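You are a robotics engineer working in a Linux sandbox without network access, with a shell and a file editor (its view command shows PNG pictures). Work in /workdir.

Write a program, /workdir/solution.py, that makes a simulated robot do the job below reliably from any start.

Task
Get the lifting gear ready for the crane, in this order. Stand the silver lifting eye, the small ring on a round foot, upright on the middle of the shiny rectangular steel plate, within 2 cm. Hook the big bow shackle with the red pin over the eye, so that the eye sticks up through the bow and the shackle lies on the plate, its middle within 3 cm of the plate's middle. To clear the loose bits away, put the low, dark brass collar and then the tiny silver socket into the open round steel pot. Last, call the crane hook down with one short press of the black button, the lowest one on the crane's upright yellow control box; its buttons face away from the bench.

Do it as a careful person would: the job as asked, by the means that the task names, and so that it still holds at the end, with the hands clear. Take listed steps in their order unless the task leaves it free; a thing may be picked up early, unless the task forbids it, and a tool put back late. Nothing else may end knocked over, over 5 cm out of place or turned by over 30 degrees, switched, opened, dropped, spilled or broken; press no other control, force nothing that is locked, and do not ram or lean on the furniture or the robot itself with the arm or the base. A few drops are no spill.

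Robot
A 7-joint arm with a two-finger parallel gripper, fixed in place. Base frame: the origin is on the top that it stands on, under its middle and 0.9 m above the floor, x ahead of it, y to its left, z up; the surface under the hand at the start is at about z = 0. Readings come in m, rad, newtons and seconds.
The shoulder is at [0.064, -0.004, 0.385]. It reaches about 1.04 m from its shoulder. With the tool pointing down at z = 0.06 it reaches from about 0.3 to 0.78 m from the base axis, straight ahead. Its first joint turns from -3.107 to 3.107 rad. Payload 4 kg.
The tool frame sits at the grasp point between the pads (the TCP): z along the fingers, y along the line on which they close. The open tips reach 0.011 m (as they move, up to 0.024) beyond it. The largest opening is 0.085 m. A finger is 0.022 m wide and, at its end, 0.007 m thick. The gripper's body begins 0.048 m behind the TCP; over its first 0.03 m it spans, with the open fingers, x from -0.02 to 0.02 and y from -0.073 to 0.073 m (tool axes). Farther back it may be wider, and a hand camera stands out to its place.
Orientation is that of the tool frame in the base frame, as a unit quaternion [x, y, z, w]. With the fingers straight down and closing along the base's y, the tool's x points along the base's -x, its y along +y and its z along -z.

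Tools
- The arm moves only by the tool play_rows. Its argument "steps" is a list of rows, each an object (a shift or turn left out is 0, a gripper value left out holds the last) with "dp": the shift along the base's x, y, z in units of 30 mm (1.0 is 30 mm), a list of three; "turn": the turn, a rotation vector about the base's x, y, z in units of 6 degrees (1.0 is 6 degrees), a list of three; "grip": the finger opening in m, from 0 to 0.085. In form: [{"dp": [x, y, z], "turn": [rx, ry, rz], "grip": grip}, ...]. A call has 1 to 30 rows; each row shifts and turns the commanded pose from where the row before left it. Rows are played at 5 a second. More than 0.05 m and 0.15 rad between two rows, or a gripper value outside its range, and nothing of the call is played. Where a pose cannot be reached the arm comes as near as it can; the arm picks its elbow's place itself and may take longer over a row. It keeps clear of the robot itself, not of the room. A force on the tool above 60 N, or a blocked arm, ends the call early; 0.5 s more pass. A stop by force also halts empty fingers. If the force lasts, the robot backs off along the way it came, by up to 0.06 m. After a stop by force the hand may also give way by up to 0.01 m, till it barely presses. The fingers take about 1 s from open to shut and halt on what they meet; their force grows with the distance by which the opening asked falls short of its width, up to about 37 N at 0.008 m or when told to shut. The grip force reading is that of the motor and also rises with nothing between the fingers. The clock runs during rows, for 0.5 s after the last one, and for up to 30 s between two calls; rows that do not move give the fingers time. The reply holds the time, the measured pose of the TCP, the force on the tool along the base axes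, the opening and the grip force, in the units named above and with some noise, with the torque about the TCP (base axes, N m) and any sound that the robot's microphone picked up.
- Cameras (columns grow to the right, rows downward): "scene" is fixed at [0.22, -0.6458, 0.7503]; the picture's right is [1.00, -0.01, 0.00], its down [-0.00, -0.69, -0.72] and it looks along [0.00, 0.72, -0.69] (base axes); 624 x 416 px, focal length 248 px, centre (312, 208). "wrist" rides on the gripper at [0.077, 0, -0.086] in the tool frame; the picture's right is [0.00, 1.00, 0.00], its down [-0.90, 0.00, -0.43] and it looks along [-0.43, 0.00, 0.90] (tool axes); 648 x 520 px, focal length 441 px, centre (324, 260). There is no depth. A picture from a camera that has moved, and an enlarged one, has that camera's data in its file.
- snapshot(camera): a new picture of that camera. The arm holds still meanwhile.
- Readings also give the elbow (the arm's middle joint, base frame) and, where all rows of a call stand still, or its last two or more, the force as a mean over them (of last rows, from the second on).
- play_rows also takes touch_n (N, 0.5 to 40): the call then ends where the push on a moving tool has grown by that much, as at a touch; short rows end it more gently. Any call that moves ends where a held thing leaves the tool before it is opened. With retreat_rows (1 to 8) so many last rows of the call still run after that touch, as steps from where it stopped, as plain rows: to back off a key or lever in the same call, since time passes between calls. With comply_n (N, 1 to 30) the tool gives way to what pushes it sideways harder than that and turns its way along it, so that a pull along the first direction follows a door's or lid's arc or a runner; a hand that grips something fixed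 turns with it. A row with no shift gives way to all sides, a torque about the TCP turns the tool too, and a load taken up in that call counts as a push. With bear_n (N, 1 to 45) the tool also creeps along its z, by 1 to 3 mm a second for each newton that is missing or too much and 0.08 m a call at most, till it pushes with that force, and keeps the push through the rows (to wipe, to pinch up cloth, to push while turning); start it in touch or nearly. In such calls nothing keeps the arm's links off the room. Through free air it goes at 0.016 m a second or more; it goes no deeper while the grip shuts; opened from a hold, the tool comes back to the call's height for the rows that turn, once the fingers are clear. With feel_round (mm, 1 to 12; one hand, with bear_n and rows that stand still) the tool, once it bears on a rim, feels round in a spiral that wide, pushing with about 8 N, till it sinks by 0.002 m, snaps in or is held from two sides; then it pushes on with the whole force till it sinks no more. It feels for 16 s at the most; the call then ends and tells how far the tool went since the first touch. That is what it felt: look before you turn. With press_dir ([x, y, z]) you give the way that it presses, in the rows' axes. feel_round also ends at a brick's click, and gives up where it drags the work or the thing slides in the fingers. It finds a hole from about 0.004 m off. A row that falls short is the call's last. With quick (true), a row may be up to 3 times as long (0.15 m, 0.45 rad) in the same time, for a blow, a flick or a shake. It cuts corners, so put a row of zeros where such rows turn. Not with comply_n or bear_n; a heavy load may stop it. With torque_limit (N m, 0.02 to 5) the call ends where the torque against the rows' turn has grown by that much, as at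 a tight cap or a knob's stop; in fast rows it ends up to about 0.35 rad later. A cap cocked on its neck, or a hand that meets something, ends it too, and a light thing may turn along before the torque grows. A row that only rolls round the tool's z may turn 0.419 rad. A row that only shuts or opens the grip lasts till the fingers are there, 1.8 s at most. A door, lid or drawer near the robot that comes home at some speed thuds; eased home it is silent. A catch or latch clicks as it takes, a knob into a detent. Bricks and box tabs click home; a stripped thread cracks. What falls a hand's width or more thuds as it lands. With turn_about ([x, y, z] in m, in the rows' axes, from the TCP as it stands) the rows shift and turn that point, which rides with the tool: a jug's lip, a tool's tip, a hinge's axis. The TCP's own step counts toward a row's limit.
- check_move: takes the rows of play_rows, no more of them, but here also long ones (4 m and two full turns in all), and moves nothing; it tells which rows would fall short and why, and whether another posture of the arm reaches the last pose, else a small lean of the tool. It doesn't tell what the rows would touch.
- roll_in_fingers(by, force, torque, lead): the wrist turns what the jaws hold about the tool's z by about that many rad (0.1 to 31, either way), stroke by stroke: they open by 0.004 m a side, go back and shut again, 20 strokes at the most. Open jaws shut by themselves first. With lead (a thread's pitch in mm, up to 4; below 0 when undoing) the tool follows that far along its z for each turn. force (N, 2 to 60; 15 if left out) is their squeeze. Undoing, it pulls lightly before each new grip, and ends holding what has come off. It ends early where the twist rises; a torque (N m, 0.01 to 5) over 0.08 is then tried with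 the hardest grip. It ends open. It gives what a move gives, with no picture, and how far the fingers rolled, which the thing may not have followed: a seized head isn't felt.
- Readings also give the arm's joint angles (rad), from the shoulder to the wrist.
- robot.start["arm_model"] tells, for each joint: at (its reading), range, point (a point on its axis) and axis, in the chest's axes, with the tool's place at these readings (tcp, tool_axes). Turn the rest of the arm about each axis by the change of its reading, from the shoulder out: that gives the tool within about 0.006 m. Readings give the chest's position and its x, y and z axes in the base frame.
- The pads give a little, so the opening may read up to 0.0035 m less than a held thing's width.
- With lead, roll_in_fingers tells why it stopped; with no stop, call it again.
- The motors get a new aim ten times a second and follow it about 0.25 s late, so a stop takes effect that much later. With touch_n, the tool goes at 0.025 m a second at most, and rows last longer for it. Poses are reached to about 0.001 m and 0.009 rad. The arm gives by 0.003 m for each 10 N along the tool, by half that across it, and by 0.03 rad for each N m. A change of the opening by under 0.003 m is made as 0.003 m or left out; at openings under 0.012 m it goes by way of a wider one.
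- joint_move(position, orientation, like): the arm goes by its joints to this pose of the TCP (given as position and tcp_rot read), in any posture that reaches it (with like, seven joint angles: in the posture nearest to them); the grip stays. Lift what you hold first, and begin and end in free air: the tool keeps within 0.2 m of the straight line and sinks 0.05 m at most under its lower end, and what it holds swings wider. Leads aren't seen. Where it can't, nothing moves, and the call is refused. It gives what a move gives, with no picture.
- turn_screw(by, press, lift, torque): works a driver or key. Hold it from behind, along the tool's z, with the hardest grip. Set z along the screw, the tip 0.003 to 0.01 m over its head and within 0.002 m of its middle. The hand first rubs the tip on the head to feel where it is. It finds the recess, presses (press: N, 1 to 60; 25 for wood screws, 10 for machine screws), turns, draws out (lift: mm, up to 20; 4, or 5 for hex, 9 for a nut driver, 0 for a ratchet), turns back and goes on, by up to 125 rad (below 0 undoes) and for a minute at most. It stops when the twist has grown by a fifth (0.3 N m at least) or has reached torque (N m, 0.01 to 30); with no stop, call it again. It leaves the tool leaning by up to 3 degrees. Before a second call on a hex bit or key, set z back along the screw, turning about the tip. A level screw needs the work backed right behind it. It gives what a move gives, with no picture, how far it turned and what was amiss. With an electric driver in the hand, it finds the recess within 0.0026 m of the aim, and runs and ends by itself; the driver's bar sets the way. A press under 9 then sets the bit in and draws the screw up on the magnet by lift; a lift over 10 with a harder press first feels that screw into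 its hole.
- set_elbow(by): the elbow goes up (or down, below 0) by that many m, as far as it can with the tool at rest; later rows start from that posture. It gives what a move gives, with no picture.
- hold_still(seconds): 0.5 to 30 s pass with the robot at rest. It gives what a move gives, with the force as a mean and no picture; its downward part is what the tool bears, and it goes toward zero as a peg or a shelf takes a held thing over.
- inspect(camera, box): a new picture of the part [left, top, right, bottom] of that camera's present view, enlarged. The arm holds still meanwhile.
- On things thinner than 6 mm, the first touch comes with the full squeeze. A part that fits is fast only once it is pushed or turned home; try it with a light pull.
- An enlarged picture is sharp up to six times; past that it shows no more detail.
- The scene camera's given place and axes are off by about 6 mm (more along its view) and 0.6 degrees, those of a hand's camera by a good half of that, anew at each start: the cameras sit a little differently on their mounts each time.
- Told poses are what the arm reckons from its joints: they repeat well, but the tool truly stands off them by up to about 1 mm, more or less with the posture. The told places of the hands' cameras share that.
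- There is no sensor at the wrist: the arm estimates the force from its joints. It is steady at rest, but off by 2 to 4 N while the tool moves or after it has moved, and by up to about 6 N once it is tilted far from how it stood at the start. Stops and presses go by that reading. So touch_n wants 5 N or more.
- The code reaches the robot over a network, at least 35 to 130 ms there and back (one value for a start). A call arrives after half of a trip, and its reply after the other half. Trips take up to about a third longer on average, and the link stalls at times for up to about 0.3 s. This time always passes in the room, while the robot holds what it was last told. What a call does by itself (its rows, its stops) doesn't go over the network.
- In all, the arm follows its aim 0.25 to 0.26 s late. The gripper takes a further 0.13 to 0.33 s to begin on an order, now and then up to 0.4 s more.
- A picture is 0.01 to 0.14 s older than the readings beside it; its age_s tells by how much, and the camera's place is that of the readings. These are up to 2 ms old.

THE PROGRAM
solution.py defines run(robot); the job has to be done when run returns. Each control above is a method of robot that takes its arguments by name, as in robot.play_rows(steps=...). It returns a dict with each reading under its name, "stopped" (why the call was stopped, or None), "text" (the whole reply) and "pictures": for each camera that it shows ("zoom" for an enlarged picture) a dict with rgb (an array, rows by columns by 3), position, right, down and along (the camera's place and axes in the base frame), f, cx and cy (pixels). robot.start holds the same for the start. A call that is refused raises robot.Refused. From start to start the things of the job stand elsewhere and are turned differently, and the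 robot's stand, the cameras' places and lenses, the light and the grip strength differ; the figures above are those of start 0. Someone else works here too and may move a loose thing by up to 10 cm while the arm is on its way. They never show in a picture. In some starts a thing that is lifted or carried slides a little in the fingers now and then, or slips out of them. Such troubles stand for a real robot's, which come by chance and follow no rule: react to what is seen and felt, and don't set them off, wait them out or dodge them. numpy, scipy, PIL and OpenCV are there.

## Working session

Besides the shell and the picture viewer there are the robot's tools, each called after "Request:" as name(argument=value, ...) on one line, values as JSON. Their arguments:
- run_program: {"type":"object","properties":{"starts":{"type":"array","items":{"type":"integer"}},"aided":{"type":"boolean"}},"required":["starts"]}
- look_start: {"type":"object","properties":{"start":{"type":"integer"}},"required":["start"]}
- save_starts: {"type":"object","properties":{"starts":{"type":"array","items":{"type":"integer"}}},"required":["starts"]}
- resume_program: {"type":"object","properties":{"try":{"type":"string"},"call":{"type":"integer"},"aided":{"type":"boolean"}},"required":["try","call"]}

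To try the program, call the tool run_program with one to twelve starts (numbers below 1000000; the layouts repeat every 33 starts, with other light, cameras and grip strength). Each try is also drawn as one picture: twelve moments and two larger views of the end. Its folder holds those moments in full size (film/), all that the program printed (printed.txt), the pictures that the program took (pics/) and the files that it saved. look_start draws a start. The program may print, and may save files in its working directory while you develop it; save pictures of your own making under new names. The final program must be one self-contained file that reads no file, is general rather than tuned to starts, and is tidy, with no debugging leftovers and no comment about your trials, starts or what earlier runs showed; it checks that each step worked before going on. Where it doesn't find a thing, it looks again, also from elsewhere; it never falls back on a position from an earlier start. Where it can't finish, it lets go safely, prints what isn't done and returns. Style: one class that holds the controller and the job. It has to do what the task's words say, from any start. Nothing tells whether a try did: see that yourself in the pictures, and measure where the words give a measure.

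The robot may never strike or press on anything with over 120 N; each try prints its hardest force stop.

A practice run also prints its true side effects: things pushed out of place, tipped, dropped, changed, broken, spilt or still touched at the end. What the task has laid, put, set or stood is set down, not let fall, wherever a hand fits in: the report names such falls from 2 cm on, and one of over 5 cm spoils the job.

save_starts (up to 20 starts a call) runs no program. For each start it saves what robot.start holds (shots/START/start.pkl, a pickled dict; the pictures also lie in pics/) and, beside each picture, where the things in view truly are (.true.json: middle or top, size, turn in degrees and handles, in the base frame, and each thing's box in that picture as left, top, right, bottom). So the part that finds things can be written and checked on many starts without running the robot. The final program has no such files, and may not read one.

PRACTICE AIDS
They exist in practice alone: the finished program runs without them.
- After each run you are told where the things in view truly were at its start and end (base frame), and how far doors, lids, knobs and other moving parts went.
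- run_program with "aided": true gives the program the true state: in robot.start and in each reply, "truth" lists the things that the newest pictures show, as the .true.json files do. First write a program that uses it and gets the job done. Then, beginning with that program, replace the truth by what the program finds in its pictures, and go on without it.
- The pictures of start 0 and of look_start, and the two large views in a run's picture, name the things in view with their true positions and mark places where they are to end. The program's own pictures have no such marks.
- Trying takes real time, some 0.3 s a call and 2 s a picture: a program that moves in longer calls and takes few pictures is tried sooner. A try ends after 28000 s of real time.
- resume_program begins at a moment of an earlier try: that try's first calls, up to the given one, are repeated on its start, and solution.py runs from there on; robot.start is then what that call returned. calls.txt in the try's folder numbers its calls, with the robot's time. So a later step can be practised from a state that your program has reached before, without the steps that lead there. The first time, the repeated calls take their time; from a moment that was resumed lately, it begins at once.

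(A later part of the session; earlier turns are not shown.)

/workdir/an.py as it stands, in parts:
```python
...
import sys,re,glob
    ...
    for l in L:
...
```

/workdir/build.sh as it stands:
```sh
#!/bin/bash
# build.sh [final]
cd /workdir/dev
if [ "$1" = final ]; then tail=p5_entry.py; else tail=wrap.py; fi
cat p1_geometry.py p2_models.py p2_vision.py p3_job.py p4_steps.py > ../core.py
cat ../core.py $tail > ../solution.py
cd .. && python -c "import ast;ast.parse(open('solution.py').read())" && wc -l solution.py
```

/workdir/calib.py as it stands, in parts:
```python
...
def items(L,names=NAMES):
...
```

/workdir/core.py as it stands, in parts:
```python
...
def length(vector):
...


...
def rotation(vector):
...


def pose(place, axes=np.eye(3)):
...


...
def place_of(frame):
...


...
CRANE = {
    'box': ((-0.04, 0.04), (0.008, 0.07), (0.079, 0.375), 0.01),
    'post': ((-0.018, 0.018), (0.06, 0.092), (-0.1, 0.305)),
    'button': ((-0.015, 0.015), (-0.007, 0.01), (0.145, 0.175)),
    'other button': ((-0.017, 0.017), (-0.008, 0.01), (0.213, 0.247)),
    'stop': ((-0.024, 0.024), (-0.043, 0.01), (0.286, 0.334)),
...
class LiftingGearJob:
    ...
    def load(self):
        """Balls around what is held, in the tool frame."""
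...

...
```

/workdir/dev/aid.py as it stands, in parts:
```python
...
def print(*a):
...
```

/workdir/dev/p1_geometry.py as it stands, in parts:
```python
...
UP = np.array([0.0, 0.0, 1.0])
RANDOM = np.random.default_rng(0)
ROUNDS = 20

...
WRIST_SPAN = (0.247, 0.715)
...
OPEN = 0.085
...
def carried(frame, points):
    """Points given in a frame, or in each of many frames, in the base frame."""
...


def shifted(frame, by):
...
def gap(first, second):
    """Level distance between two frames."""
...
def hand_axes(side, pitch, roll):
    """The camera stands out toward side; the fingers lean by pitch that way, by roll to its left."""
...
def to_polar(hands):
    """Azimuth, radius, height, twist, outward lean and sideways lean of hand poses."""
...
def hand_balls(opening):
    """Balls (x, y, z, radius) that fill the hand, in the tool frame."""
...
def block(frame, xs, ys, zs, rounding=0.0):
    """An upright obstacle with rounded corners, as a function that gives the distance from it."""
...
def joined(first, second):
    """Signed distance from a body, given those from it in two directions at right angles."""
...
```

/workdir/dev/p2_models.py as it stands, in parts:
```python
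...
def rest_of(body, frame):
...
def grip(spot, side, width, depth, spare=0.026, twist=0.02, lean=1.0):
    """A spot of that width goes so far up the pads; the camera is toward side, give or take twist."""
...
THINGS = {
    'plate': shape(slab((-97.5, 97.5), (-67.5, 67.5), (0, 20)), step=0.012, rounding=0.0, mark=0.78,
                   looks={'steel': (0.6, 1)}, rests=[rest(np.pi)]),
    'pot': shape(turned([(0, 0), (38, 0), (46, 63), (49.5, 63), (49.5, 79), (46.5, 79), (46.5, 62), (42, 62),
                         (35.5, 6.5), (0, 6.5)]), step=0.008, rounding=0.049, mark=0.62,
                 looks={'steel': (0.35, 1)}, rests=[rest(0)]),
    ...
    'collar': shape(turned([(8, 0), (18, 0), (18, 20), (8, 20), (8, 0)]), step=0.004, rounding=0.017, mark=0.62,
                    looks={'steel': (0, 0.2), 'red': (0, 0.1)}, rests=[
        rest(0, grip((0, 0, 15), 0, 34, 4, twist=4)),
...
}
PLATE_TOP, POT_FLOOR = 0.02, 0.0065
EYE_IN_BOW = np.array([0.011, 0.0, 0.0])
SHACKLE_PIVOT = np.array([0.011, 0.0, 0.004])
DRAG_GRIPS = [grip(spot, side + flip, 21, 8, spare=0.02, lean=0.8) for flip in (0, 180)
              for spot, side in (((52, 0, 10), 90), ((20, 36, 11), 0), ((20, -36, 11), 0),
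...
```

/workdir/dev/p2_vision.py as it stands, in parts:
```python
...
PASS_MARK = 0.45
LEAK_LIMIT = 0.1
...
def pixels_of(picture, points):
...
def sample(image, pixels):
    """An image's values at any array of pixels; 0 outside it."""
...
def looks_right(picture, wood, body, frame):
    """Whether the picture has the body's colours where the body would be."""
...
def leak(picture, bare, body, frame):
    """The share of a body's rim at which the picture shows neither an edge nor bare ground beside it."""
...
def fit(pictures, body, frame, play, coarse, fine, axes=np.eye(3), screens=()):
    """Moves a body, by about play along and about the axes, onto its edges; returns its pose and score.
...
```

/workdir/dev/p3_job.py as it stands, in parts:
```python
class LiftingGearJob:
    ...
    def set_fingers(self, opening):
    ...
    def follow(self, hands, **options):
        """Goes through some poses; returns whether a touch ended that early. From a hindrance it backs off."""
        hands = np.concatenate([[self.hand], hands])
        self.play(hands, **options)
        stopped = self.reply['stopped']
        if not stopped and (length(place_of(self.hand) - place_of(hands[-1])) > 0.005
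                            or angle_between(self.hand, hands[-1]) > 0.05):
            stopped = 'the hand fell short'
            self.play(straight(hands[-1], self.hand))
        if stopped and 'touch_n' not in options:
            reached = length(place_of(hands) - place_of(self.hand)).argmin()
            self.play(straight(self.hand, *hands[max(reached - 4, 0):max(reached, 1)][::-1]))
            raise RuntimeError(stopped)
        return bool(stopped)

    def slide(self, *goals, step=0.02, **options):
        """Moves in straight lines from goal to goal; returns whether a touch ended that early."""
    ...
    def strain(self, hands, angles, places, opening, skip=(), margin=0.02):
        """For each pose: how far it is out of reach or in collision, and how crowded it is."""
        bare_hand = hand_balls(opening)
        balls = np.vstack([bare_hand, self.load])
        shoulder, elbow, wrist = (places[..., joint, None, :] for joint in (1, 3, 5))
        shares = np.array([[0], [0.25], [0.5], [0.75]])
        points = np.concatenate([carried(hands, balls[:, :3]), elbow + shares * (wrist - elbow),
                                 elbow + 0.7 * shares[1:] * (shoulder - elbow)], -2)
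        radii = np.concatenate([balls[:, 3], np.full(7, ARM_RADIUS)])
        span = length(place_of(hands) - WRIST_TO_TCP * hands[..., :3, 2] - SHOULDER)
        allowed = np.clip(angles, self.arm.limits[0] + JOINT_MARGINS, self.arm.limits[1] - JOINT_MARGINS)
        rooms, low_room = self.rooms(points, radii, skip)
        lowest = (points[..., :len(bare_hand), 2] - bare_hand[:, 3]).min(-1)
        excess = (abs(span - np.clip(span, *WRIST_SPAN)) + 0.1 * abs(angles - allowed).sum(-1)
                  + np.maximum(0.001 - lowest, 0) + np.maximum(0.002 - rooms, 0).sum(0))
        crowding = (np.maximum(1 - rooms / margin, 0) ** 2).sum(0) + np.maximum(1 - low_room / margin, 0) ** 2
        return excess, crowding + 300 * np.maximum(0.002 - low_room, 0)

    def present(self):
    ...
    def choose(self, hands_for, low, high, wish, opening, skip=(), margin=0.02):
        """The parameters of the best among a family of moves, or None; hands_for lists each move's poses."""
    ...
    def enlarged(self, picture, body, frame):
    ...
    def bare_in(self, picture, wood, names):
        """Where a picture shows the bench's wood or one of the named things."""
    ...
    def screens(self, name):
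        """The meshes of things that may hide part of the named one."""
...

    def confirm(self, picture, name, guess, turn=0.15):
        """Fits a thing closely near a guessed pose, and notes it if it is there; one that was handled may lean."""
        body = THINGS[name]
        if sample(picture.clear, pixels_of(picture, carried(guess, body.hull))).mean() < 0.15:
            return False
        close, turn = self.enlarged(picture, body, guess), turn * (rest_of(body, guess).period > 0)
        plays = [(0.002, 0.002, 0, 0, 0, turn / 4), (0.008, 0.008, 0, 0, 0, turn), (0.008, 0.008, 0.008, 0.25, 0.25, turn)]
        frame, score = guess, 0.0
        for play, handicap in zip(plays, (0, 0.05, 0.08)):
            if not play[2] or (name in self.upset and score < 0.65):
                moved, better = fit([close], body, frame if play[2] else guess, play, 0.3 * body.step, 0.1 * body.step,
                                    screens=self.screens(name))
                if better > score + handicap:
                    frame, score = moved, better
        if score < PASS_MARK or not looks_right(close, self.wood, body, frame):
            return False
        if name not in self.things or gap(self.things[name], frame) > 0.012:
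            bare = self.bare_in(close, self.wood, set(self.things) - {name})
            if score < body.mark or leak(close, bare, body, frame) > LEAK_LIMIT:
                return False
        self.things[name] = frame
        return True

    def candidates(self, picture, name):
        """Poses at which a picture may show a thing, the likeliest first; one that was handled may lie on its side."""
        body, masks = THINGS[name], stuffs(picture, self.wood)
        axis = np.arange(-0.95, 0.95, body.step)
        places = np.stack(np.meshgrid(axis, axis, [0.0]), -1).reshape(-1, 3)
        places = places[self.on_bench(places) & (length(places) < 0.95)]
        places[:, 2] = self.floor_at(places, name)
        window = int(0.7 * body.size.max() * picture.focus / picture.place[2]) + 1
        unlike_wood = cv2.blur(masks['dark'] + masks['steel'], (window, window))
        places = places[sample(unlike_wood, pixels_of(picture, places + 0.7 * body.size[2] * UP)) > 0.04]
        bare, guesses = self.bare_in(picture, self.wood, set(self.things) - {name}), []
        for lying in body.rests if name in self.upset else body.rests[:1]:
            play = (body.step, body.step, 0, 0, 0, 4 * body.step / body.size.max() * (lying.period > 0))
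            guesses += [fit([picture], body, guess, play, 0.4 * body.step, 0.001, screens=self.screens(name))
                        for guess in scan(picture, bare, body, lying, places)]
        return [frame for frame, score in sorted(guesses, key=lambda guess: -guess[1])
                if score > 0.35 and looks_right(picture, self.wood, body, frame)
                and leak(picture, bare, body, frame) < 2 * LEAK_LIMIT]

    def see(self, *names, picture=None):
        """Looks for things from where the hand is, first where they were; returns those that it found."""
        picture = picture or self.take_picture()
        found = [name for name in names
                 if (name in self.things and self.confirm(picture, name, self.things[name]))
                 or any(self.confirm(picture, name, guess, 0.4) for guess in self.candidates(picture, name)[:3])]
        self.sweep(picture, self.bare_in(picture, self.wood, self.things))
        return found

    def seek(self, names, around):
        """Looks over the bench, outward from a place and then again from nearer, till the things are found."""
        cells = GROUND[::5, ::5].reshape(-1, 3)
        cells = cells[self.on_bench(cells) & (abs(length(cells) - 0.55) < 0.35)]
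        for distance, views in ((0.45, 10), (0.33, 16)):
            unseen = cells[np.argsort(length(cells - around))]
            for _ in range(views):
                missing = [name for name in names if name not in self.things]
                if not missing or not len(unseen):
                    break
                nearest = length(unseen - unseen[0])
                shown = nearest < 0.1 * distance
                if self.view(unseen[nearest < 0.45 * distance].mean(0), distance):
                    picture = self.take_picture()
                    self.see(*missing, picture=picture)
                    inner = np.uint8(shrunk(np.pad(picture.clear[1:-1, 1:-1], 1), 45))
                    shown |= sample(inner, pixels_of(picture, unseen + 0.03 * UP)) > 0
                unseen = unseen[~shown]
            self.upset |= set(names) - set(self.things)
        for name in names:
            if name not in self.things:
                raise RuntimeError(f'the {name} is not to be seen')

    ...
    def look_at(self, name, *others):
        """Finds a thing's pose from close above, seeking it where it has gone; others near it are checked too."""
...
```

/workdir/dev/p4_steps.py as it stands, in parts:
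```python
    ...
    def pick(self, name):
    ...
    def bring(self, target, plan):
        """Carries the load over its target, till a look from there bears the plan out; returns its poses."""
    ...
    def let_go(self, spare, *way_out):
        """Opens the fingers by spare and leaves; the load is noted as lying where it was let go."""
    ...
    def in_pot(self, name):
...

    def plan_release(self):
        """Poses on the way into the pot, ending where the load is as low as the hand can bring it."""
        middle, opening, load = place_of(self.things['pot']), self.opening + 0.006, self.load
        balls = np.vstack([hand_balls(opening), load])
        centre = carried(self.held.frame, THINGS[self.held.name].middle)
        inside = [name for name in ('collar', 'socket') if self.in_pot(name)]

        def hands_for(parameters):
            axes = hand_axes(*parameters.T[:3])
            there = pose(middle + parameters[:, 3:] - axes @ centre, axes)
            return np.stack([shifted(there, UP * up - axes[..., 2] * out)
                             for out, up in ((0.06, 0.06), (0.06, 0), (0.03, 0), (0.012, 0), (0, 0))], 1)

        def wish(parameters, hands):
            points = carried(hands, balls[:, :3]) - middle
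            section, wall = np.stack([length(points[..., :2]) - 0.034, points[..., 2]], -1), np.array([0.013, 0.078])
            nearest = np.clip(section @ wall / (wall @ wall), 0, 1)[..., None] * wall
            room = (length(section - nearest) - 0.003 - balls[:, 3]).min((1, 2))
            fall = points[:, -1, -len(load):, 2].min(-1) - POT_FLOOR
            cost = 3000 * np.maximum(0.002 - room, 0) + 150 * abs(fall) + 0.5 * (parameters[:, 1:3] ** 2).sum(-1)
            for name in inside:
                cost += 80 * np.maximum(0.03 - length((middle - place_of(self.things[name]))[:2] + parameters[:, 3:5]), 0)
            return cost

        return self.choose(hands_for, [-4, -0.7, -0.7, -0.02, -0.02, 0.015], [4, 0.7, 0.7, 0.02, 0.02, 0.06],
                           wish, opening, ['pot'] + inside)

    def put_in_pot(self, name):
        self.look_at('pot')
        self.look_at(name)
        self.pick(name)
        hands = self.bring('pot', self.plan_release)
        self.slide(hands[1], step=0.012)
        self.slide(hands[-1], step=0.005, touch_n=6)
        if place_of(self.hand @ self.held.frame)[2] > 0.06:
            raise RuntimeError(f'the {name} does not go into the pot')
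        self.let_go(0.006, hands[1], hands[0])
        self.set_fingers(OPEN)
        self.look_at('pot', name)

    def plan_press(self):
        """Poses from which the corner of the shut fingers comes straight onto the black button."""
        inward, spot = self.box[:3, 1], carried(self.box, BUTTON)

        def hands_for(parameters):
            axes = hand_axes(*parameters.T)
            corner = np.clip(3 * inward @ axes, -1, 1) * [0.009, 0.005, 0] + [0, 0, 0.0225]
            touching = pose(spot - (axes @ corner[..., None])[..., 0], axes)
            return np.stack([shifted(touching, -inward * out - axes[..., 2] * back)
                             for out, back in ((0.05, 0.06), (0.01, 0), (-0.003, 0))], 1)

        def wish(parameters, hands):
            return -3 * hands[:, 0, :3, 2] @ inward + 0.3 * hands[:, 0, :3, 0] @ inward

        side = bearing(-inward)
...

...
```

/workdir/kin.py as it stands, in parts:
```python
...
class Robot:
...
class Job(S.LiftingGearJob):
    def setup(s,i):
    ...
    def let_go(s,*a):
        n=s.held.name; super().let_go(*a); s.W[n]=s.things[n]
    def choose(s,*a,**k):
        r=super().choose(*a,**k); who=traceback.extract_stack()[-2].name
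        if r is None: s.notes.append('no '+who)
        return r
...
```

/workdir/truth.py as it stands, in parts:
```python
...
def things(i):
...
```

```bash
cd /workdir && export OMP_NUM_THREADS=1; cat > /tmp/el2.py <<'E'
import sys; sys.path.insert(0,'/workdir')
import core as S,pickle,numpy as np
data=pickle.load(open('/tmp/el.pkl','rb'))
import glob
from scipy.spatial.transform import Rotation as R
for d in sorted(glob.glob('runs/01[67]*')):
    c=pickle.load(open(d+'/log.pkl','rb')); prev=c[0][2]
    for i,(n,k,r,st) in enumerate(c[1:],1):
        if not r or 'position' not in r: continue
        if n=='play_rows' and 'dp' in k['steps'][0] and not r.get('stopped') and 'retreat_rows' not in k:
            h=S.pose(prev['position'],R.from_quat(prev['tcp_rot']).as_matrix())
            for x in k['steps']:
                h=S.pose(S.place_of(h)+np.array(x['dp'])*0.03,S.rotation(np.array(x['turn'])*np.radians(6))@h[:3,:3])
            g=S.pose(r['position'],R.from_quat(r['tcp_rot']).as_matrix())
            sp=lambda h:S.length(S.place_of(h)-S.WRIST_TO_TCP*h[:3,2]-S.SHOULDER)
            e=S.length(S.place_of(h)-S.place_of(g))
            if sp(h)>0.708 or e>0.0045: print(d[5:],i,len(k['steps']),'want %.3f got %.3f err %.4f'%(sp(h),sp(g),e),np.round(r['joint angles'],2)[[1,3,5]],'%.1f'%(r['time']-prev['time']))
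        prev=r
E
python /tmp/el2.py | tail -40
```

```text
017_start4 317 8 want 0.709 got 0.710 err 0.0003 [1.23 0.53 1.06] 3.5
017_start4 323 8 want 0.712 got 0.714 err 0.0005 [1.24 0.49 1.1 ] 4.2
017_start4 328 4 want 0.715 got 0.715 err 0.0006 [1.24 0.47 1.  ] 1.8
017_start4 334 8 want 0.710 got 0.711 err 0.0004 [1.23 0.52 1.08] 3.6
017_start4 340 8 want 0.714 got 0.715 err 0.0010 [1.25 0.48 1.1 ] 3.3
017_start4 346 8 want 0.712 got 0.713 err 0.0009 [1.24 0.5  1.09] 3.2
017_start4 352 8 want 0.712 got 0.712 err 0.0010 [1.24 0.51 1.08] 3.4
017_start4 356 4 want 0.714 got 0.716 err 0.0004 [1.24 0.47 1.  ] 1.6
017_start4 362 8 want 0.714 got 0.714 err 0.0019 [1.24 0.49 1.1 ] 4.1
017_start4 368 8 want 0.713 got 0.714 err 0.0016 [1.25 0.48 1.1 ] 3.4
017_start4 374 8 want 0.712 got 0.713 err 0.0009 [1.24 0.5  1.09] 3.4
017_start4 381 8 want 0.714 got 0.714 err 0.0015 [1.25 0.49 1.1 ] 3.3
017_start4 385 4 want 0.715 got 0.713 err 0.0003 [1.23 0.49 0.98] 2.3
017_start4 391 8 want 0.714 got 0.713 err 0.0012 [1.24 0.49 1.09] 3.4
017_start4 397 8 want 0.714 got 0.714 err 0.0019 [1.25 0.48 1.1 ] 4.0
017_start4 403 8 want 0.709 got 0.707 err 0.0008 [1.22 0.56 1.04] 3.4
017_start4 411 4 want 0.715 got 0.713 err 0.0006 [1.25 0.5  1.09] 2.4
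017_start4 419 4 want 0.710 got 0.710 err 0.0010 [1.23 0.52 1.07] 2.4
017_start4 427 4 want 0.712 got 0.710 err 0.0007 [1.23 0.53 1.06] 2.5
017_start4 438 5 want 0.713 got 0.711 err 0.0016 [1.46 0.53 0.82] 3.2
017_start4 443 24 want 0.715 got 0.715 err 0.0013 [1.24 0.48 0.99] 5.7
017_start4 457 3 want 0.709 got 0.709 err 0.0011 [1.35 0.54 0.99] 1.1
017_start4 460 5 want 0.715 got 0.713 err 0.0010 [1.43 0.5  0.94] 3.3
017_start4 464 3 want 0.709 got 0.709 err 0.0005 [1.28 0.54 1.06] 1.2
017_start4 465 5 want 0.715 got 0.716 err 0.0005 [1.24 0.47 1.  ] 1.8
017_start4 479 3 want 0.710 got 0.709 err 0.0012 [1.34 0.54 1.  ] 1.2
017_start4 482 5 want 0.715 got 0.714 err 0.0012 [1.44 0.48 0.96] 3.2
017_start4 489 12 want 0.713 got 0.714 err 0.0010 [1.48 0.48 0.63] 3.8
017_start4 493 25 want 0.715 got 0.713 err 0.0015 [1.24 0.49 0.98] 5.8
017_start4 497 3 want 0.714 got 0.716 err 0.0023 [1.25 0.46 0.98] 2.6
017_start4 518 13 want 0.714 got 0.714 err 0.0009 [1.44 0.5  0.72] 3.9
017_start4 522 27 want 0.715 got 0.716 err 0.0010 [1.24 0.47 0.97] 6.2
017_start4 537 13 want 0.715 got 0.714 err 0.0009 [1.48 0.49 1.74] 3.5
017_start4 540 5 want 0.715 got 0.715 err 0.0010 [1.48 0.48 1.74] 1.6
017_start5 82 21 want 0.713 got 0.714 err 0.0005 [ 1.26  0.51 -1.32] 6.4
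017_start5 102 12 want 0.712 got 0.712 err 0.0016 [ 1.43  0.53 -0.9 ] 3.0
017_start5 106 21 want 0.715 got 0.714 err 0.0006 [ 1.24  0.5  -1.29] 5.0
017_start5 110 3 want 0.715 got 0.717 err 0.0002 [ 1.26  0.47 -1.31] 1.9
017_start5 131 12 want 0.712 got 0.711 err 0.0011 [ 1.43  0.55 -1.  ] 2.9
017_start5 135 4 want 0.711 got 0.710 err 0.0010 [ 1.24  0.55 -1.26] 1.6
```

```bash
cd /workdir && export OMP_NUM_THREADS=1; sed -i 's/if sp(h)>0.708 or e>0.0045/if sp(h)>0.718 or e>0.0035/' /tmp/el2.py; python /tmp/el2.py | tail -20
```

```text
017_start14 330 8 want 0.715 got 0.713 err 0.0071 [1.37 0.49 1.8 ] 2.4
017_start14 350 3 want 0.742 got 0.735 err 0.0085 [1.58 0.03 1.91] 1.4
017_start14 351 1 want 0.727 got 0.727 err 0.0006 [1.45 0.3  1.75] 0.9
```

```bash
cd /workdir && cat > leaks.py <<'E'
import glob,re,sys
for d in sorted(sum([glob.glob(f'runs/{a}*') for a in sys.argv[1:]],[])):
    for l in open(d+'/notes.txt'):
        m=re.match(r' *(\d+) .*confirm (\w+) (\w+) ([\d./]+) (\w*) (leak \S+)? *err \[(.*?)\] yaw (\S+) tilt (\S+)',l)
        if not m: continue
        sc=max(map(float,m.group(4).split('/'))); e=max(abs(int(x)) for x in m.group(7).split(',')[:2]); lk=m.group(6) and float(m.group(6)[5:])
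        if (e>4 and sc>0.47) or (e<=4 and m.group(3)=='False' and sc>0.45 and not m.group(5)) or (e<=4 and lk and lk>0.04): print(d[5:],m.group(1),m.group(2),m.group(3),m.group(4),m.group(5),lk,'e',e,m.group(8),m.group(9))
E
python leaks.py 016 017
```

```text
016_start1 25 plate False 0.63  None e 674 85 0/0
016_start10 54 plate True 0.66  None e 8 0 0/0
016_start10 159 socket False 0.38/0.60 LOOKS None e 26 0 0/90
016_start2 50 plate True 0.68  None e 10 -0 0/0
016_start2 58 plate True 0.68  None e 11 -0 0/0
016_start2 62 plate True 0.65  None e 20 -0 0/0
016_start2 66 plate False 0.76  None e 8 -0 0/0
016_start2 68 plate False 0.59  None e 8 -0 0/0
016_start2 68 plate True 0.91  0.05 e 2 -0 0/0
016_start2 98 plate True 0.67  None e 12 -0 0/0
016_start2 102 plate True 0.64  None e 21 -0 0/0
016_start2 106 plate False 0.78  None e 9 -0 0/0
016_start2 108 plate False 0.60  None e 9 -0 0/0
016_start2 108 plate True 0.91  0.08 e 2 -0 0/0
016_start2 223 socket False 0.49/0.51  None e 20 0 0/52
016_start2 224 socket True 0.61/0.49  0.0 e 5 0 90/52
016_start3 56 plate True 0.79  0.04 e 12 -0 0/0
016_start3 64 plate False 0.64  None e 12 -0 0/0
016_start5 24 plate True 0.94  0.06 e 1 1 0/0
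016_start7 45 plate True 0.60  None e 6 0 0/0
016_start7 48 plate True 0.60  None e 13 0 0/0
016_start7 122 plate False 0.61  None e 14 0 0/0
017_start14 247 eye True 0.60/0.61/0.67  0.09 e 2 1 0/0
017_start14 279 eye False 0.75/0.75  0.13 e 2 1 0/0
017_start14 282 eye False 0.60/0.62/0.69  0.14 e 2 0 0/0
017_start19 14 shackle False 0.56/0.83 LOOKS None e 5 -17 0/3
017_start27 136 socket True 0.08/0.63/0.69  None e 7 0 0/13
017_start32 13 plate False 0.76/0.79  None e 2 0 0/0
017_start32 23 socket True 0.62/0.63  0.06 e 2 0 0/0
017_start5 19 plate False 0.43/0.48  None e 30 -8 0/0
```

```bash
cd /workdir && cat > ed.py <<'E'
G,M,V,J,P='dev/p1_geometry.py','dev/p2_models.py','dev/p2_vision.py','dev/p3_job.py','dev/p4_steps.py'
def sub(f,a,b,n=1):
    s=open(f).read(); assert s.count(a)==n,(f,a,s.count(a)); open(f,'w').write(s.replace(a,b))
def between(f,a,b,new):
    s=open(f).read(); i=s.index(a); k=s.index(b,i) if b else len(s); open(f,'w').write(s[:i]+new+s[k:])
E
python - <<'E'
from ed import *
sub(G,"ROUNDS = 20","ROUNDS = 40")
between(M,"DRAG_GRIPS =","PADS =",'''DRAG_GRIPS = [grip(spot, side + flip, width, 8, spare=0.018, lean=0.8) for flip in (0, 180)
              for spot, side, width in (((51, 0, 10), 90, 25), ((20, 32, 11), 0, 29), ((20, -32, 11), 0, 29),
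                                        ((-22, 26, 14), 8, 23), ((-22, -26, 14), -8, 23))]
''')
sub(M,"looks={'steel': (0, 0.2), 'red': (0, 0.1)}","looks={'steel': (0, 0.4), 'red': (0, 0.1)}")
sub(J,"length(place_of(self.hand) - place_of(hands[-1])) > 0.005","length(place_of(self.hand) - place_of(hands[-1])) > 0.01")
sub(J,"""        return excess, crowding + 300 * np.maximum(0.002 - low_room, 0)
""","""        stretch = (np.maximum(span - WRIST_SPAN[1] + 0.03, 0) / 0.025) ** 2
        return excess, crowding + stretch + 300 * np.maximum(0.002 - low_room, 0)
""")
between(J,"    def confirm(","    def candidates(",'''    def confirm(self, picture, name, guess, turn=0.15):
        """Fits a thing closely near a guessed pose, and notes it if it is there; one that was handled may lean."""
        body, known = THINGS[name], self.things.get(name)
        if sample(picture.clear, pixels_of(picture, carried(guess, body.hull))).mean() < 0.15:
            return False
        close, turn = self.enlarged(picture, body, guess), turn * (rest_of(body, guess).period > 0)

        def bettered(best, start, *play):
            trial = fit([close], body, start, play, 0.3 * body.step, 0.1 * body.step, screens=self.screens(name))
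            return trial if trial[1] > best[1] + 0.06 else best

        best = guess, 0
        if guess is known:
            best = bettered(best, guess, 0.002, 0.002, 0, 0, 0, turn / 4)
        best = bettered(best, guess, 0.008, 0.008, 0, 0, 0, turn)
        if name in self.upset and best[1] < 0.65:
            best = bettered(best, best[0], 0.008, 0.008, 0.008, 0.25, 0.25, turn)
        frame, score = best
        if score < PASS_MARK or not looks_right(close, self.wood, body, frame):
            return False
        if known is None or gap(known, frame) > 0.012:
            bare = self.bare_in(close, self.wood, set(self.things) - {name})
            if score < body.mark + max(leak(close, bare, body, frame) - LEAK_LIMIT, 0):
                return False
        self.things[name] = frame
        return True

''')
sub(J,"self.candidates(picture, name)[:3]","self.candidates(picture, name)[:5]")
sub(J,"""        \"\"\"Looks over the bench, outward from a place and then again from nearer, till the things are found.\"\"\"
""","""        \"\"\"Looks over the bench, outward from a place and from several heights, till the things are found.\"\"\"
""")
sub(J,"""        for distance, views in ((0.45, 10), (0.33, 16)):
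""","""        for distance, views in ((0.3, 2 * (set(names) <= self.upset)), (0.45, 10), (0.33, 16)):
""")
sub(J,"""            self.upset |= set(names) - set(self.things)
""","""            if views:
                self.upset |= set(names) - set(self.things)
""")
between(P,"    def plan_release(","    def plan_press(",'''    def plan_release(self):
        """Poses on the way into the pot, ending where the load is as low as the hand can bring it."""
        middle, opening, load = place_of(self.things['pot']), self.opening + 0.006, self.load
        balls = np.vstack([hand_balls(opening), load])
        centre = carried(self.held.frame, THINGS[self.held.name].middle)
        inside = [name for name in ('collar', 'socket') if self.in_pot(name)]
        neighbour = place_of(self.things[inside[0]]) - middle if inside else np.zeros(3)

        def hands_for(parameters):
            axes = hand_axes(*parameters.T[:3])
            there = pose(middle + parameters[:, 3:] - axes @ centre, axes)
            return np.stack([shifted(there, UP * up - axes[..., 2] * out) for out, up in (
                (0.07, 0.06), (0.07, 0), (0.055, 0), (0.04, 0), (0.025, 0), (0.012, 0), (0, 0))], 1)

        def room(hands):
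            points = carried(hands, balls[:, :3]) - middle
            wall = np.interp(points[..., 2], *POT_WALL) - length(points[..., :2])
            return (joined(wall, points[..., 2] - POT_WALL[0][-1]) - balls[:, 3]).min((-2, -1))

        def wish(parameters, hands):
            fall = carried(hands[:, -1], load[:, :3])[..., 2].min(-1) - POT_FLOOR
            apart = length(parameters[:, 3:5] - neighbour[:2])
            return (3000 * np.maximum(0.003 - room(hands), 0) + 150 * abs(fall)
                    + 0.5 * (parameters[:, 1:3] ** 2).sum(-1) + 80 * np.maximum((0.031 if inside else 0.014) - apart, 0))

        move = self.choose(hands_for, [-4, -0.8, -0.8, -0.025, -0.025, 0.015], [4, 0.8, 0.8, 0.025, 0.025, 0.06],
                           wish, opening, ['pot'] + inside)
        return move if move and room(move.hands) > 0 else None

    def put_in_pot(self, name):
        self.look_at('pot')
        if name not in self.things and self.see(name) and self.in_pot(name):
            return
        self.look_at(name)
        self.pick(name)
        hands = self.bring('pot', self.plan_release)
        self.slide(hands[1], step=0.012)
        self.slide(hands[-1], step=0.005, touch_n=6)
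        if place_of(self.hand @ self.held.frame)[2] > 0.06:
            raise RuntimeError(f'the {name} does not go into the pot')
        self.let_go(0.006, hands[1], hands[0])
        self.set_fingers(OPEN)
        self.look_at('pot', name)

''')
sub(M,"PLATE_TOP, POT_FLOOR = 0.02, 0.0065\n","PLATE_TOP, POT_FLOOR = 0.02, 0.0065\nPOT_WALL = (POT_FLOOR, 0.062, 0.066, 0.079), (0.0355, 0.042, 0.0465, 0.0465)\n")
sub('kin.py',"""        n=s.held.name; super().let_go(*a); s.W[n]=s.things[n]
""","""        n=s.held.name
        if n in ('collar','socket'): s.notes.append('%s fall %.0f off %.0f lean %.0f'%(n[0],1000*(S.carried(s.hand,s.load[:,:3])[:,2].min()-S.POT_FLOOR),1000*S.gap(s.hand@s.held.frame,s.things['pot' if n=='collar' else 'collar']),np.degrees(np.arccos(-s.hand[2,2]))))
        super().let_go(*a); s.W[n]=s.things[n]
""")
E
./build.sh && export OMP_NUM_THREADS=1 OPENBLAS_NUM_THREADS=1 && (python kin.py $(seq 0 16) > /tmp/k1.txt & python kin.py $(seq 17 32) > /tmp/k2.txt; wait; cat /tmp/k1.txt /tmp/k2.txt | tr -d "'")
```

```text
1546 solution.py
0 cpu 14 t 159 [no plan_grasp, DRAG, c fall 22 off 18 lean 22, s fall 19 off 29 lean 8]
1 cpu 10 t 136 [c fall 20 off 16 lean 14, s fall 15 off 22 lean 12]
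2 cpu 10 t 132 [c fall 25 off 18 lean 27, s fall 13 off 23 lean 9]
3 cpu 11 t 147 [c fall 32 off 15 lean 29, s fall 21 off 15 lean 20]
4 cpu 14 t 162 [no plan_grasp, DRAG, c fall 29 off 24 lean 34, s fall 24 off 12 lean 31]
5 cpu 11 t 133 [DRAW-IN 0.019 4.59, c fall 26 off 17 lean 31, s fall 29 off 22 lean 23]
6 cpu 11 t 134 [DRAW-IN 0.000 0.78, c fall 27 off 19 lean 32, s fall 25 off 24 lean 20]
7 cpu 10 t 120 [c fall 23 off 14 lean 22, s fall 21 off 34 lean 13]
8 cpu 11 t 141 [c fall 31 off 20 lean 35, s fall 33 off 26 lean 29]
9 cpu 10 t 132 [c fall 19 off 15 lean 12, s fall 7 off 29 lean 10]
10 cpu 10 t 133 [c fall 31 off 20 lean 34, s fall 30 off 31 lean 32]
11 cpu 10 t 131 [c fall 24 off 18 lean 22, s fall 17 off 16 lean 17]
12 cpu 10 t 140 [c fall 20 off 17 lean 16, s fall 12 off 30 lean 4]
13 cpu 22 t 170 [DRAW-IN 0.006 1.41, no plan_grasp, DRAG, no plan_grasp, DRAG, no plan_grasp, DRAG, c fall 29 off 20 lean 35, s fall 34 off 28 lean 37]
14 cpu 11 t 165 [DRAW-IN 0.048 10.91, c fall 33 off 21 lean 36, s fall 32 off 29 lean 34]
15 cpu 11 t 142 [c fall 20 off 17 lean 19, s fall 13 off 29 lean 5]
16 cpu 10 t 130 [c fall 28 off 16 lean 28, s fall 28 off 19 lean 22]
17 cpu 11 t 142 [c fall 14 off 10 lean 1, s fall 9 off 34 lean 16]
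18 cpu 10 t 146 [c fall 20 off 17 lean 19, s fall 19 off 25 lean 14]
19 cpu 14 t 146 [no plan_grasp, DRAG, c fall 21 off 17 lean 16, s fall 11 off 35 lean 19]
20 cpu 10 t 142 [DRAW-IN 0.006 1.98, c fall 15 off 18 lean 9, s fall 10 off 33 lean 16]
21 cpu 10 t 128 [DRAW-IN 0.001 0.88, c fall 19 off 13 lean 10, s fall 9 off 30 lean 3]
22 cpu 10 t 135 [c fall 25 off 17 lean 24, s fall 22 off 23 lean 18]
23 cpu 10 t 127 [c fall 33 off 18 lean 35, s fall 32 off 31 lean 33]
24 cpu 10 t 131 [c fall 19 off 6 lean 5, s fall 10 off 24 lean 4]
25 cpu 11 t 134 [c fall 22 off 15 lean 13, s fall 12 off 25 lean 6]
26 cpu 10 t 143 [c fall 23 off 18 lean 24, s fall 9 off 12 lean 7]
27 cpu 12 t 141 [c fall 32 off 18 lean 30, s fall 33 off 30 lean 27]
28 cpu 10 t 128 [DRAW-IN 0.006 1.48, c fall 17 off 13 lean 4, s fall 7 off 30 lean 10]
29 cpu 10 t 139 [c fall 19 off 12 lean 8, s fall 10 off 34 lean 14]
30 cpu 14 t 161 [DRAW-IN 0.021 3.81, no plan_grasp, DRAG, c fall 19 off 18 lean 20, s fall 18 off 19 lean 20]
31 cpu 10 t 131 [c fall 28 off 21 lean 36, s fall 33 off 19 lean 37]
32 cpu 18 t 166 [no plan_grasp, DRAG, no plan_grasp, DRAG, c fall 22 off 18 lean 22, s fall 25 off 25 lean 14]
```

```bash
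cd /workdir && export OMP_NUM_THREADS=1; cat > /tmp/di.py <<'E'
import sys; sys.path.insert(0,'/workdir')
import numpy as np, core as S, kin as K
for i in range(33):
    j=K.Job(K.Robot(i)); j.setup(i); j.box=j.B
    now=S.to_polar(j.hand); end=now.copy(); end[1:3]=0.3,0.29
    H=np.concatenate([[j.hand],S.between(now,end,16)]); b=S.hand_balls(S.OPEN); pts=S.carried(H,b[:,:3])
    out={}
    for n,e in list(S.CRANE.items()):
        d=(S.block(j.box,*e)(pts)-b[:,3])
        if d.min()<0.015: out[n]=(round(d[0].min(),3),round(d.min(),3),int(d.min(1).argmin()),b[d.min(0).argmin()].round(3).tolist())
    for k,e in enumerate(S.STAND):
        d=(S.block(np.eye(4),*e)(pts)-b[:,3])
        if d.min()<0.015: out[k]=(round(d[0].min(),3),round(d.min(),3))
    if out: print(i,now.round(2),S.carried(np.linalg.inv(j.box),S.place_of(H[[0,-1]])).round(2).tolist(),str(out).replace('np.float64',''))
E
python /tmp/di.py
```

```text
3 [-0.89  0.42  0.38 -2.25  0.    0.  ] [[-0.23, 0.17, 0.38], [-0.31, 0.26, 0.29]] {'hook': ((0.012), (0.012), 0, [0.0, 0.0, -0.31, 0.055])}
5 [-0.4   0.46  0.4  -2.74  0.    0.  ] [[0.03, 0.11, 0.4], [-0.12, 0.18, 0.29]] {'box': ((0.015), (0.004), 2, [0.007, -0.046, 0.007, 0.004]), 'cable': ((-0.009), (-0.009), 0, [0.009, -0.068, -0.039, 0.006]), 'hook': ((-0.006), (-0.014), 3, [0.0, 0.0, -0.31, 0.055])}
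6 [-1.15  0.43  0.36 -1.99  0.    0.  ] [[-0.06, 0.13, 0.36], [-0.19, 0.18, 0.29]] {'hook': ((-0.005), (-0.005), 0, [0.0, 0.0, -0.31, 0.055])}
14 [ 0.44  0.4   0.31  2.7   0.   -0.  ] [[-0.08, 0.06, 0.31], [-0.18, 0.1, 0.29]] {'cable': ((0.002), (0.002), 0, [0.0, 0.0, -0.31, 0.055])}
20 [-0.26  0.46  0.37 -2.89  0.    0.  ] [[-0.01, 0.13, 0.37], [-0.16, 0.17, 0.29]] {'box': ((0.003), (0.003), 0, [-0.006, -0.05, -0.002, 0.006]), 'cable': ((0.005), (0.005), 0, [-0.009, -0.068, -0.039, 0.006]), 'hook': ((-0.009), (-0.009), 0, [0.0, 0.0, -0.31, 0.055])}
21 [-0.89  0.47  0.35 -2.25  0.    0.  ] [[-0.2, 0.08, 0.35], [-0.31, 0.21, 0.29]] {'hook': ((-0.006), (-0.006), 0, [0.0, 0.0, -0.31, 0.055])}
28 [-0.84  0.49  0.36 -2.3   0.   -0.  ] [[-0.22, 0.08, 0.36], [-0.35, 0.22, 0.29]] {'hook': ((-0.013), (-0.013), 0, [0.0, 0.0, -0.31, 0.055])}
```

```bash
cd /workdir && python - <<'E'
from ed import *
sub(P,"""            return (3000 * np.maximum(0.003 - room(hands), 0) + 150 * abs(fall)
                    + 0.5 * (parameters[:, 1:3] ** 2).sum(-1) + 80 * np.maximum((0.031 if inside else 0.014) - apart, 0))
""","""            return (3000 * np.maximum(0.003 - room(hands), 0) + 300 * abs(fall) + (parameters[:, 1:3] ** 2).sum(-1)
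                    + 120 * np.maximum((0.031 if inside else 0.014) - apart, 0))
""")
E
./build.sh
```

```text
1546 solution.py
```

Request:
run_program(starts=[0,4,14,32,13,30], aided=true)

```text
start 0: the program ran to its end; ended at 253 s after 183 calls; force stops 0; side effects: none; picture: runs/018_start0/film.png
truly, at the start (base frame, m): lifting eye middle [0.4, 0.403, 0.031], turned 78.0 degrees; jig plate middle [0.386, 0.151, 0.01], turned -49.0 degrees; big bow shackle middle [0.164, 0.246, 0.014], turned -45.0 degrees; brass collar middle [0.492, 0.349, 0.01], turned 125.0 degrees; oil pot middle [0.58, 0.512, 0.04], turned 130.0 degrees; socket middle [0.57, 0.115, 0.014], turned 60.0 degrees; micrometer middle [0.333, 0.443, 0.008], turned 42.0 degrees; dot marker mark button middle [0.523, 0.601, 0.059], slid to -0.0 (shut 0.0, open 0.005)
truly, at the end (base frame, m): lifting eye middle [0.386, 0.15, 0.051], turned 131.0 degrees; jig plate middle [0.386, 0.151, 0.01], turned -49.0 degrees; big bow shackle middle [0.379, 0.158, 0.034], turned -49.0 degrees; oil pot middle [0.581, 0.512, 0.04], turned 131.0 degrees; crane hoist down button middle [0.743, 0.116, 0.16], slid to -0.0 (shut 0.0, open 0.005); crane hoist up button middle [0.743, 0.116, 0.23], slid to -0.0 (shut 0.0, open 0.005); crane emergency stop middle [0.762, 0.098, 0.31], slid to 0.0 (shut 0.0, open 0.012)
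truly, parts that move: dot marker mark button slides from 0 (shut) to 5 (open) mm: -0 at the start, -0 to -0 on the way, -0 at the end; crane hoist down button slides from 0 (shut) to 5 (open) mm: -0 at the start, -0 to -0 on the way, -0 at the end; crane hoist up button slides from 0 (shut) to 5 (open) mm: -0 at the start, -0 to -0 on the way, -0 at the end; crane emergency stop slides from 0 (shut) to 12 (open) mm: 0 at the start, 0 to 0 on the way, 0 at the end; dot marker power switch turns from 0 (shut) to 90 (open) degrees: 0 at the start, 0 to 0 on the way, 0 at the end; main bench gauge drawer slides from 0 (shut) to 400 (open) mm: 0 at the start, 0 to 0 on the way, 0 at the end

start 4: the program ran to its end; ended at 319 s after 222 calls; force stops 0; side effects: none; picture: runs/018_start4/film.png
truly, at the start (base frame, m): lifting eye middle [0.416, 0.26, 0.031], turned 72.0 degrees; jig plate middle [0.295, -0.008, 0.01], turned 129.0 degrees; big bow shackle middle [0.196, 0.189, 0.014], turned -45.0 degrees; brass collar middle [0.604, 0.549, 0.01], turned 71.0 degrees; oil pot middle [0.76, 0.496, 0.04], turned -105.0 degrees; socket middle [0.612, 0.283, 0.014], turned 29.0 degrees; micrometer middle [0.291, 0.414, 0.008], turned 42.0 degrees; crane hoist up button middle [0.708, 0.081, 0.23], slid to -0.0 (shut 0.0, open 0.005); dot marker mark button middle [0.488, 0.566, 0.059], slid to -0.0 (shut 0.0, open 0.005); crane emergency stop middle [0.727, 0.062, 0.31], slid to 0.0 (shut 0.0, open 0.012)
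truly, at the end (base frame, m): lifting eye middle [0.297, -0.007, 0.051], turned 126.0 degrees; jig plate middle [0.295, -0.008, 0.01], turned 129.0 degrees; big bow shackle middle [0.295, 0.001, 0.036], turned -69.0 degrees; oil pot middle [0.761, 0.496, 0.04], turned -105.0 degrees; crane hoist down button middle [0.708, 0.081, 0.16], slid to -0.0 (shut 0.0, open 0.005); crane hoist up button middle [0.708, 0.081, 0.23], slid to -0.0 (shut 0.0, open 0.005); crane emergency stop middle [0.727, 0.062, 0.31], slid to 0.0 (shut 0.0, open 0.012)
truly, parts that move: crane hoist up button slides from 0 (shut) to 5 (open) mm: -0 at the start, -0 to -0 on the way, -0 at the end; dot marker mark button slides from 0 (shut) to 5 (open) mm: -0 at the start, -0 to -0 on the way, -0 at the end; crane emergency stop slides from 0 (shut) to 12 (open) mm: 0 at the start, 0 to 0 on the way, 0 at the end; crane hoist down button slides from 0 (shut) to 5 (open) mm: -0 at the start, -0 to -0 on the way, -0 at the end; dot marker power switch turns from 0 (shut) to 90 (open) degrees: 0 at the start, 0 to 0 on the way, 0 at the end; main bench gauge drawer slides from 0 (shut) to 400 (open) mm: 0 at the start, 0 to 0 on the way, 0 at the end; main bench drill drawer slides from 0 (shut) to 400 (open) mm: 0 at the start, 0 to 0 on the way, 0 at the end

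start 14: the program ran to its end; ended at 269 s after 186 calls; force stops 0; side effects: none; picture: runs/018_start14/film.png
truly, at the start (base frame, m): lifting eye middle [0.284, 0.566, 0.031], turned 135.0 degrees; jig plate middle [0.37, 0.33, 0.01], turned 142.0 degrees; big bow shackle middle [0.058, 0.348, 0.014], turned -45.0 degrees; brass collar middle [0.557, 0.674, 0.01], turned -57.0 degrees; oil pot middle [0.701, 0.592, 0.04], turned -5.0 degrees; socket middle [0.491, 0.619, 0.014], turned -139.0 degrees
truly, at the end (base frame, m): lifting eye middle [0.37, 0.33, 0.051], turned 142.0 degrees; jig plate middle [0.37, 0.33, 0.01], turned 142.0 degrees; big bow shackle middle [0.361, 0.336, 0.034], turned -37.0 degrees; brass collar middle [0.714, 0.603, 0.016], turned -74.0 degrees; oil pot middle [0.702, 0.591, 0.04], turned -5.0 degrees; crane hoist down button middle [0.531, 0.187, 0.16], slid to -0.0 (shut 0.0, open 0.005); crane hoist up button middle [0.531, 0.187, 0.23], slid to -0.0 (shut 0.0, open 0.005); crane emergency stop middle [0.55, 0.168, 0.31], slid to 0.0 (shut 0.0, open 0.012)
truly, parts that move: crane hoist down button slides from 0 (shut) to 5 (open) mm: -0 at the start, -0 to -0 on the way, -0 at the end; crane emergency stop slides from 0 (shut) to 12 (open) mm: 0 at the start, 0 to 0 on the way, 0 at the end; crane hoist up button slides from 0 (shut) to 5 (open) mm: -0 at the start, -0 to -0 on the way, -0 at the end; dot marker stylus slides from 0 (shut) to 58 (open) mm: 0 at the start, 0 to 0 on the way, 0 at the end; dot marker mark button slides from 0 (shut) to 5 (open) mm: -0 at the start, -0 to -0 on the way, -0 at the end; dot marker power switch turns from 0 (shut) to 90 (open) degrees: 0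 at the start, 0 to 0 on the way, 0 at the end

start 32: the program ran to its end; ended at 948 s after 598 calls; force stops 0; side effects: none; picture: runs/018_start32/film.png
truly, at the start (base frame, m): lifting eye middle [0.067, 0.415, 0.031], turned -55.0 degrees; jig plate middle [0.295, 0.321, 0.01], turned -46.0 degrees; big bow shackle middle [0.024, 0.267, 0.014], turned 0.0 degrees; brass collar middle [0.075, 0.53, 0.01], turned 164.0 degrees; oil pot middle [0.232, 0.757, 0.04], turned 173.0 degrees; socket middle [0.387, 0.639, 0.014], turned -4.0 degrees; crane emergency stop middle [0.519, 0.558, 0.31], slid to 0.0 (shut 0.0, open 0.012)
truly, at the end (base frame, m): lifting eye middle [0.295, 0.321, 0.051], turned -46.0 degrees; jig plate middle [0.295, 0.321, 0.01], turned -46.0 degrees; big bow shackle middle [0.164, 0.265, 0.014], turned -17.0 degrees; brass collar middle [0.075, 0.53, 0.01], turned 164.0 degrees; oil pot middle [0.232, 0.757, 0.04], turned 173.0 degrees; socket middle [0.387, 0.639, 0.014], turned -4.0 degrees; sponge middle [0.23, -0.13, 0.016]
truly, parts that move: crane emergency stop slides from 0 (shut) to 12 (open) mm: 0 at the start, 0 to 0 on the way, 0 at the end; crane hoist down button slides from 0 (shut) to 5 (open) mm: -0 at the start, -0 to -0 on the way, -0 at the end; crane hoist up button slides from 0 (shut) to 5 (open) mm: -0 at the start, -0 to -0 on the way, -0 at the end; dot marker power switch turns from 0 (shut) to 90 (open) degrees: 0 at the start, 0 to 0 on the way, 0 at the end; dot marker mark button slides from 0 (shut) to 5 (open) mm: -0 at the start, -0 to -0 on the way, -0 at the end
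Not done: hook the shackle over the eye (the fingers missed the shackle)
Not done: put the collar into the pot (the fingers missed the shackle)
Not done: put the socket into the pot (the fingers missed the shackle)
Not done: call the hook down (the fingers missed the shackle)

start 13: the program ran to its end; ended at 223 s after 158 calls; force stops 0; side effects: none; picture: runs/018_start13/film.png
truly, at the start (base frame, m): lifting eye middle [0.366, -0.176, 0.031], turned 52.0 degrees; jig plate middle [0.231, -0.27, 0.01], turned 52.0 degrees; big bow shackle middle [0.362, -0.021, 0.014], turned -135.0 degrees; brass collar middle [0.424, -0.198, 0.01], turned 39.0 degrees; oil pot middle [0.696, -0.578, 0.04], turned -56.0 degrees; socket middle [0.542, -0.522, 0.014], turned -44.0 degrees; crane hoist down button middle [0.187, -0.531, 0.16], slid to -0.0 (shut 0.0, open 0.005)
truly, at the end (base frame, m): lifting eye middle [0.231, -0.269, 0.051], turned 53.0 degrees; jig plate middle [0.231, -0.27, 0.01], turned 52.0 degrees; big bow shackle middle [0.238, -0.26, 0.034], turned -126.0 degrees; oil pot middle [0.703, -0.586, 0.04], turned -52.0 degrees; crane hoist down button middle [0.187, -0.531, 0.16], slid to -0.0 (shut 0.0, open 0.005); crane hoist up button middle [0.187, -0.531, 0.23], slid to -0.0 (shut 0.0, open 0.005); crane emergency stop middle [0.168, -0.55, 0.31], slid to 0.0 (shut 0.0, open 0.012)
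truly, parts that move: crane hoist down button slides from 0 (shut) to 5 (open) mm: -0 at the start, -0 to -0 on the way, -0 at the end; crane emergency stop slides from 0 (shut) to 12 (open) mm: 0 at the start, 0 to 0 on the way, 0 at the end; dot marker mark button slides from 0 (shut) to 5 (open) mm: -0 at the start, -0 to -0 on the way, -0 at the end; crane hoist up button slides from 0 (shut) to 5 (open) mm: -0 at the start, -0 to -0 on the way, -0 at the end; dot marker power switch turns from 0 (shut) to 90 (open) degrees: 0 at the start, 0 to 0 on the way, 0 at the end

start 30: the program ran to its end; ended at 236 s after 156 calls; force stops 0; side effects: none; picture: runs/018_start30/film.png
truly, at the start (base frame, m): lifting eye middle [0.05, 0.639, 0.031], turned 180.0 degrees; jig plate middle [0.339, 0.318, 0.01], turned -81.0 degrees; big bow shackle middle [0.079, 0.399, 0.014], turned 0.0 degrees; brass collar middle [0.092, 0.769, 0.01], turned -115.0 degrees; oil pot middle [0.221, 0.751, 0.04], turned -54.0 degrees; socket middle [0.148, 0.525, 0.014], turned -152.0 degrees; micrometer middle [-0.094, 0.607, 0.008], turned 87.0 degrees; paste tin middle [-0.28, 0.57, 0.035], turned 87.0 degrees; dot marker mark button middle [-0.005, 0.745, 0.059], slid to -0.0 (shut 0.0, open 0.005); wire brush middle [-0.3, 0.25, 0.02], turned 90.0 degrees
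truly, at the end (base frame, m): lifting eye middle [0.338, 0.318, 0.051], turned 100.0 degrees; jig plate middle [0.339, 0.318, 0.01], turned -81.0 degrees; big bow shackle middle [0.337, 0.328, 0.035], turned -80.0 degrees; oil pot middle [0.225, 0.755, 0.04], turned -56.0 degrees; crane hoist up button middle [0.494, 0.558, 0.23], slid to -0.0 (shut 0.0, open 0.005); crane emergency stop middle [0.52, 0.558, 0.31], slid to 0.0 (shut 0.0, open 0.012)
truly, parts that move: dot marker mark button slides from 0 (shut) to 5 (open) mm: -0 at the start, -0 to -0 on the way, -0 at the end; crane hoist down button slides from 0 (shut) to 5 (open) mm: -0 at the start, -0 to -0 on the way, -0 at the end; crane emergency stop slides from 0 (shut) to 12 (open) mm: 0 at the start, 0 to 0 on the way, 0 at the end; crane hoist up button slides from 0 (shut) to 5 (open) mm: -0 at the start, -0 to -0 on the way, -0 at the end; dot marker power switch turns from 0 (shut) to 90 (open) degrees: 0 at the start, 0 to 0 on the way, 0 at the end
```

```bash
cd /workdir && python an.py 018
```

```text
== 018_start0
6 t9 box scene True 0.66 [725, 97, 0] 44.9 err [-27, -1, 0]
32 t45 MOVED lifting eye [400, 403, 31] [372, 362, 31] 81.0 0
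35 t46 confirm eye False 0.42   err [4, 1, 0] yaw -9 tilt 0/0
66 t87 NO PLAN plan_grasp
66 t87 draw_out_shackle
66 t87 plan draw_out_shackle [0.07, 0.0, 0.22]
74 t100 plan draw_out_shackle [0.07, 0.0, 0.22]
183 t253 END [T, T, T, T, True]
== 018_start4
6 t8 box scene True 0.65 [699, 65, 0] 45.0 err [-18, -5, 0]
45 t58 stopped stopped in row 11: the held thing left the tool; t [-0.3, 0.3, 0.4]
45 t62 SETBACK the eye slipped out of the fingers
49 t67 seek ['eye']
68 t96 confirm plate hidden
82 t129 NO PLAN plan_grasp
82 t129 draw_out_shackle
82 t129 plan draw_out_shackle [0.04, 0.0, 0.12]
90 t143 plan draw_out_shackle [0.04, 0.0, 0.12]
142 t208 stopped stopped in row 8: the held thing left the tool; th [-0.6, -0.5, -0.2]
142 t211 SETBACK the collar slipped out of the fingers
222 t319 END [T, T, T, T, True]
== 018_start13
6 t5 box scene True 0.77 [176, -552, 0] -45.7 err [7, -23, 0]
145 t198 confirm socket True 0.02/0.55/0.66  leak 0.00 err [3, 1, -12] yaw 0 tilt 10/0
158 t223 END [T, T, T, T, True]
== 018_start14
55 t82 NO PLAN plan_grasp
55 t82 draw_out_shackle
55 t82 plan draw_out_shackle [0.0, -0.0, -0.79]
63 t95 plan draw_out_shackle [0.0, -0.0, -0.79]
70 t105 NO PLAN plan_grasp
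70 t105 draw_out_shackle
70 t105 plan draw_out_shackle [-0.0, -0.0, -0.04]
78 t119 plan draw_out_shackle [-0.0, -0.0, -0.04]
186 t269 END [T, T, T, T, True]
== 018_start30
6 t10 box scene True 0.78 [499, 586, 0] 90.3 err [28, -5, 0]
134 t201 stopped stopped in row 14: the force on the tool changed b [-1.2, -1.9, 0.3]
143 t211 confirm socket True 0.62/0.73  leak 0.00 err [-3, 0, -6] yaw 0 tilt 93/90
156 t236 END [T, T, T, T, True]
== 018_start32
6 t9 box scene True 0.71 [485, 531, 0] 89.7 err [-27, 8, 0]
51 t75 NO PLAN plan_grasp
51 t75 draw_out_shackle
51 t75 plan draw_out_shackle [0.17, -0.03, -0.19]
59 t89 plan draw_out_shackle [0.14, -0.01, -0.05]
66 t102 confirm shackle True 0.50/0.54/0.55   err [-2, -5, -1] yaw 16 tilt 0/3
66 t102 NO PLAN plan_grasp
66 t102 draw_out_shackle
66 t102 plan draw_out_shackle [0.06, -0.06, -0.32]
79 t127 SETBACK the fingers missed the shackle
83 t131 NO PLAN plan_grasp
83 t131 draw_out_shackle
83 t131 plan draw_out_shackle [0.06, -0.07, -0.09]
93 t149 SETBACK the fingers missed the shackle
97 t153 NO PLAN plan_grasp
97 t153 draw_out_shackle
97 t153 plan draw_out_shackle [0.07, -0.07, -0.04]
107 t171 SETBACK the fingers missed the shackle
111 t175 NO PLAN plan_grasp
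111 t175 draw_out_shackle
111 t175 plan draw_out_shackle [0.07, -0.07, -0.31]
121 t192 SETBACK the fingers missed the shackle
...134 more
587 t928 plan draw_out_shackle [0.07, -0.08, -0.1]
597 t946 SETBACK the fingers missed the shackle
598 t948 END [T, False_, False_, False_, False]
```

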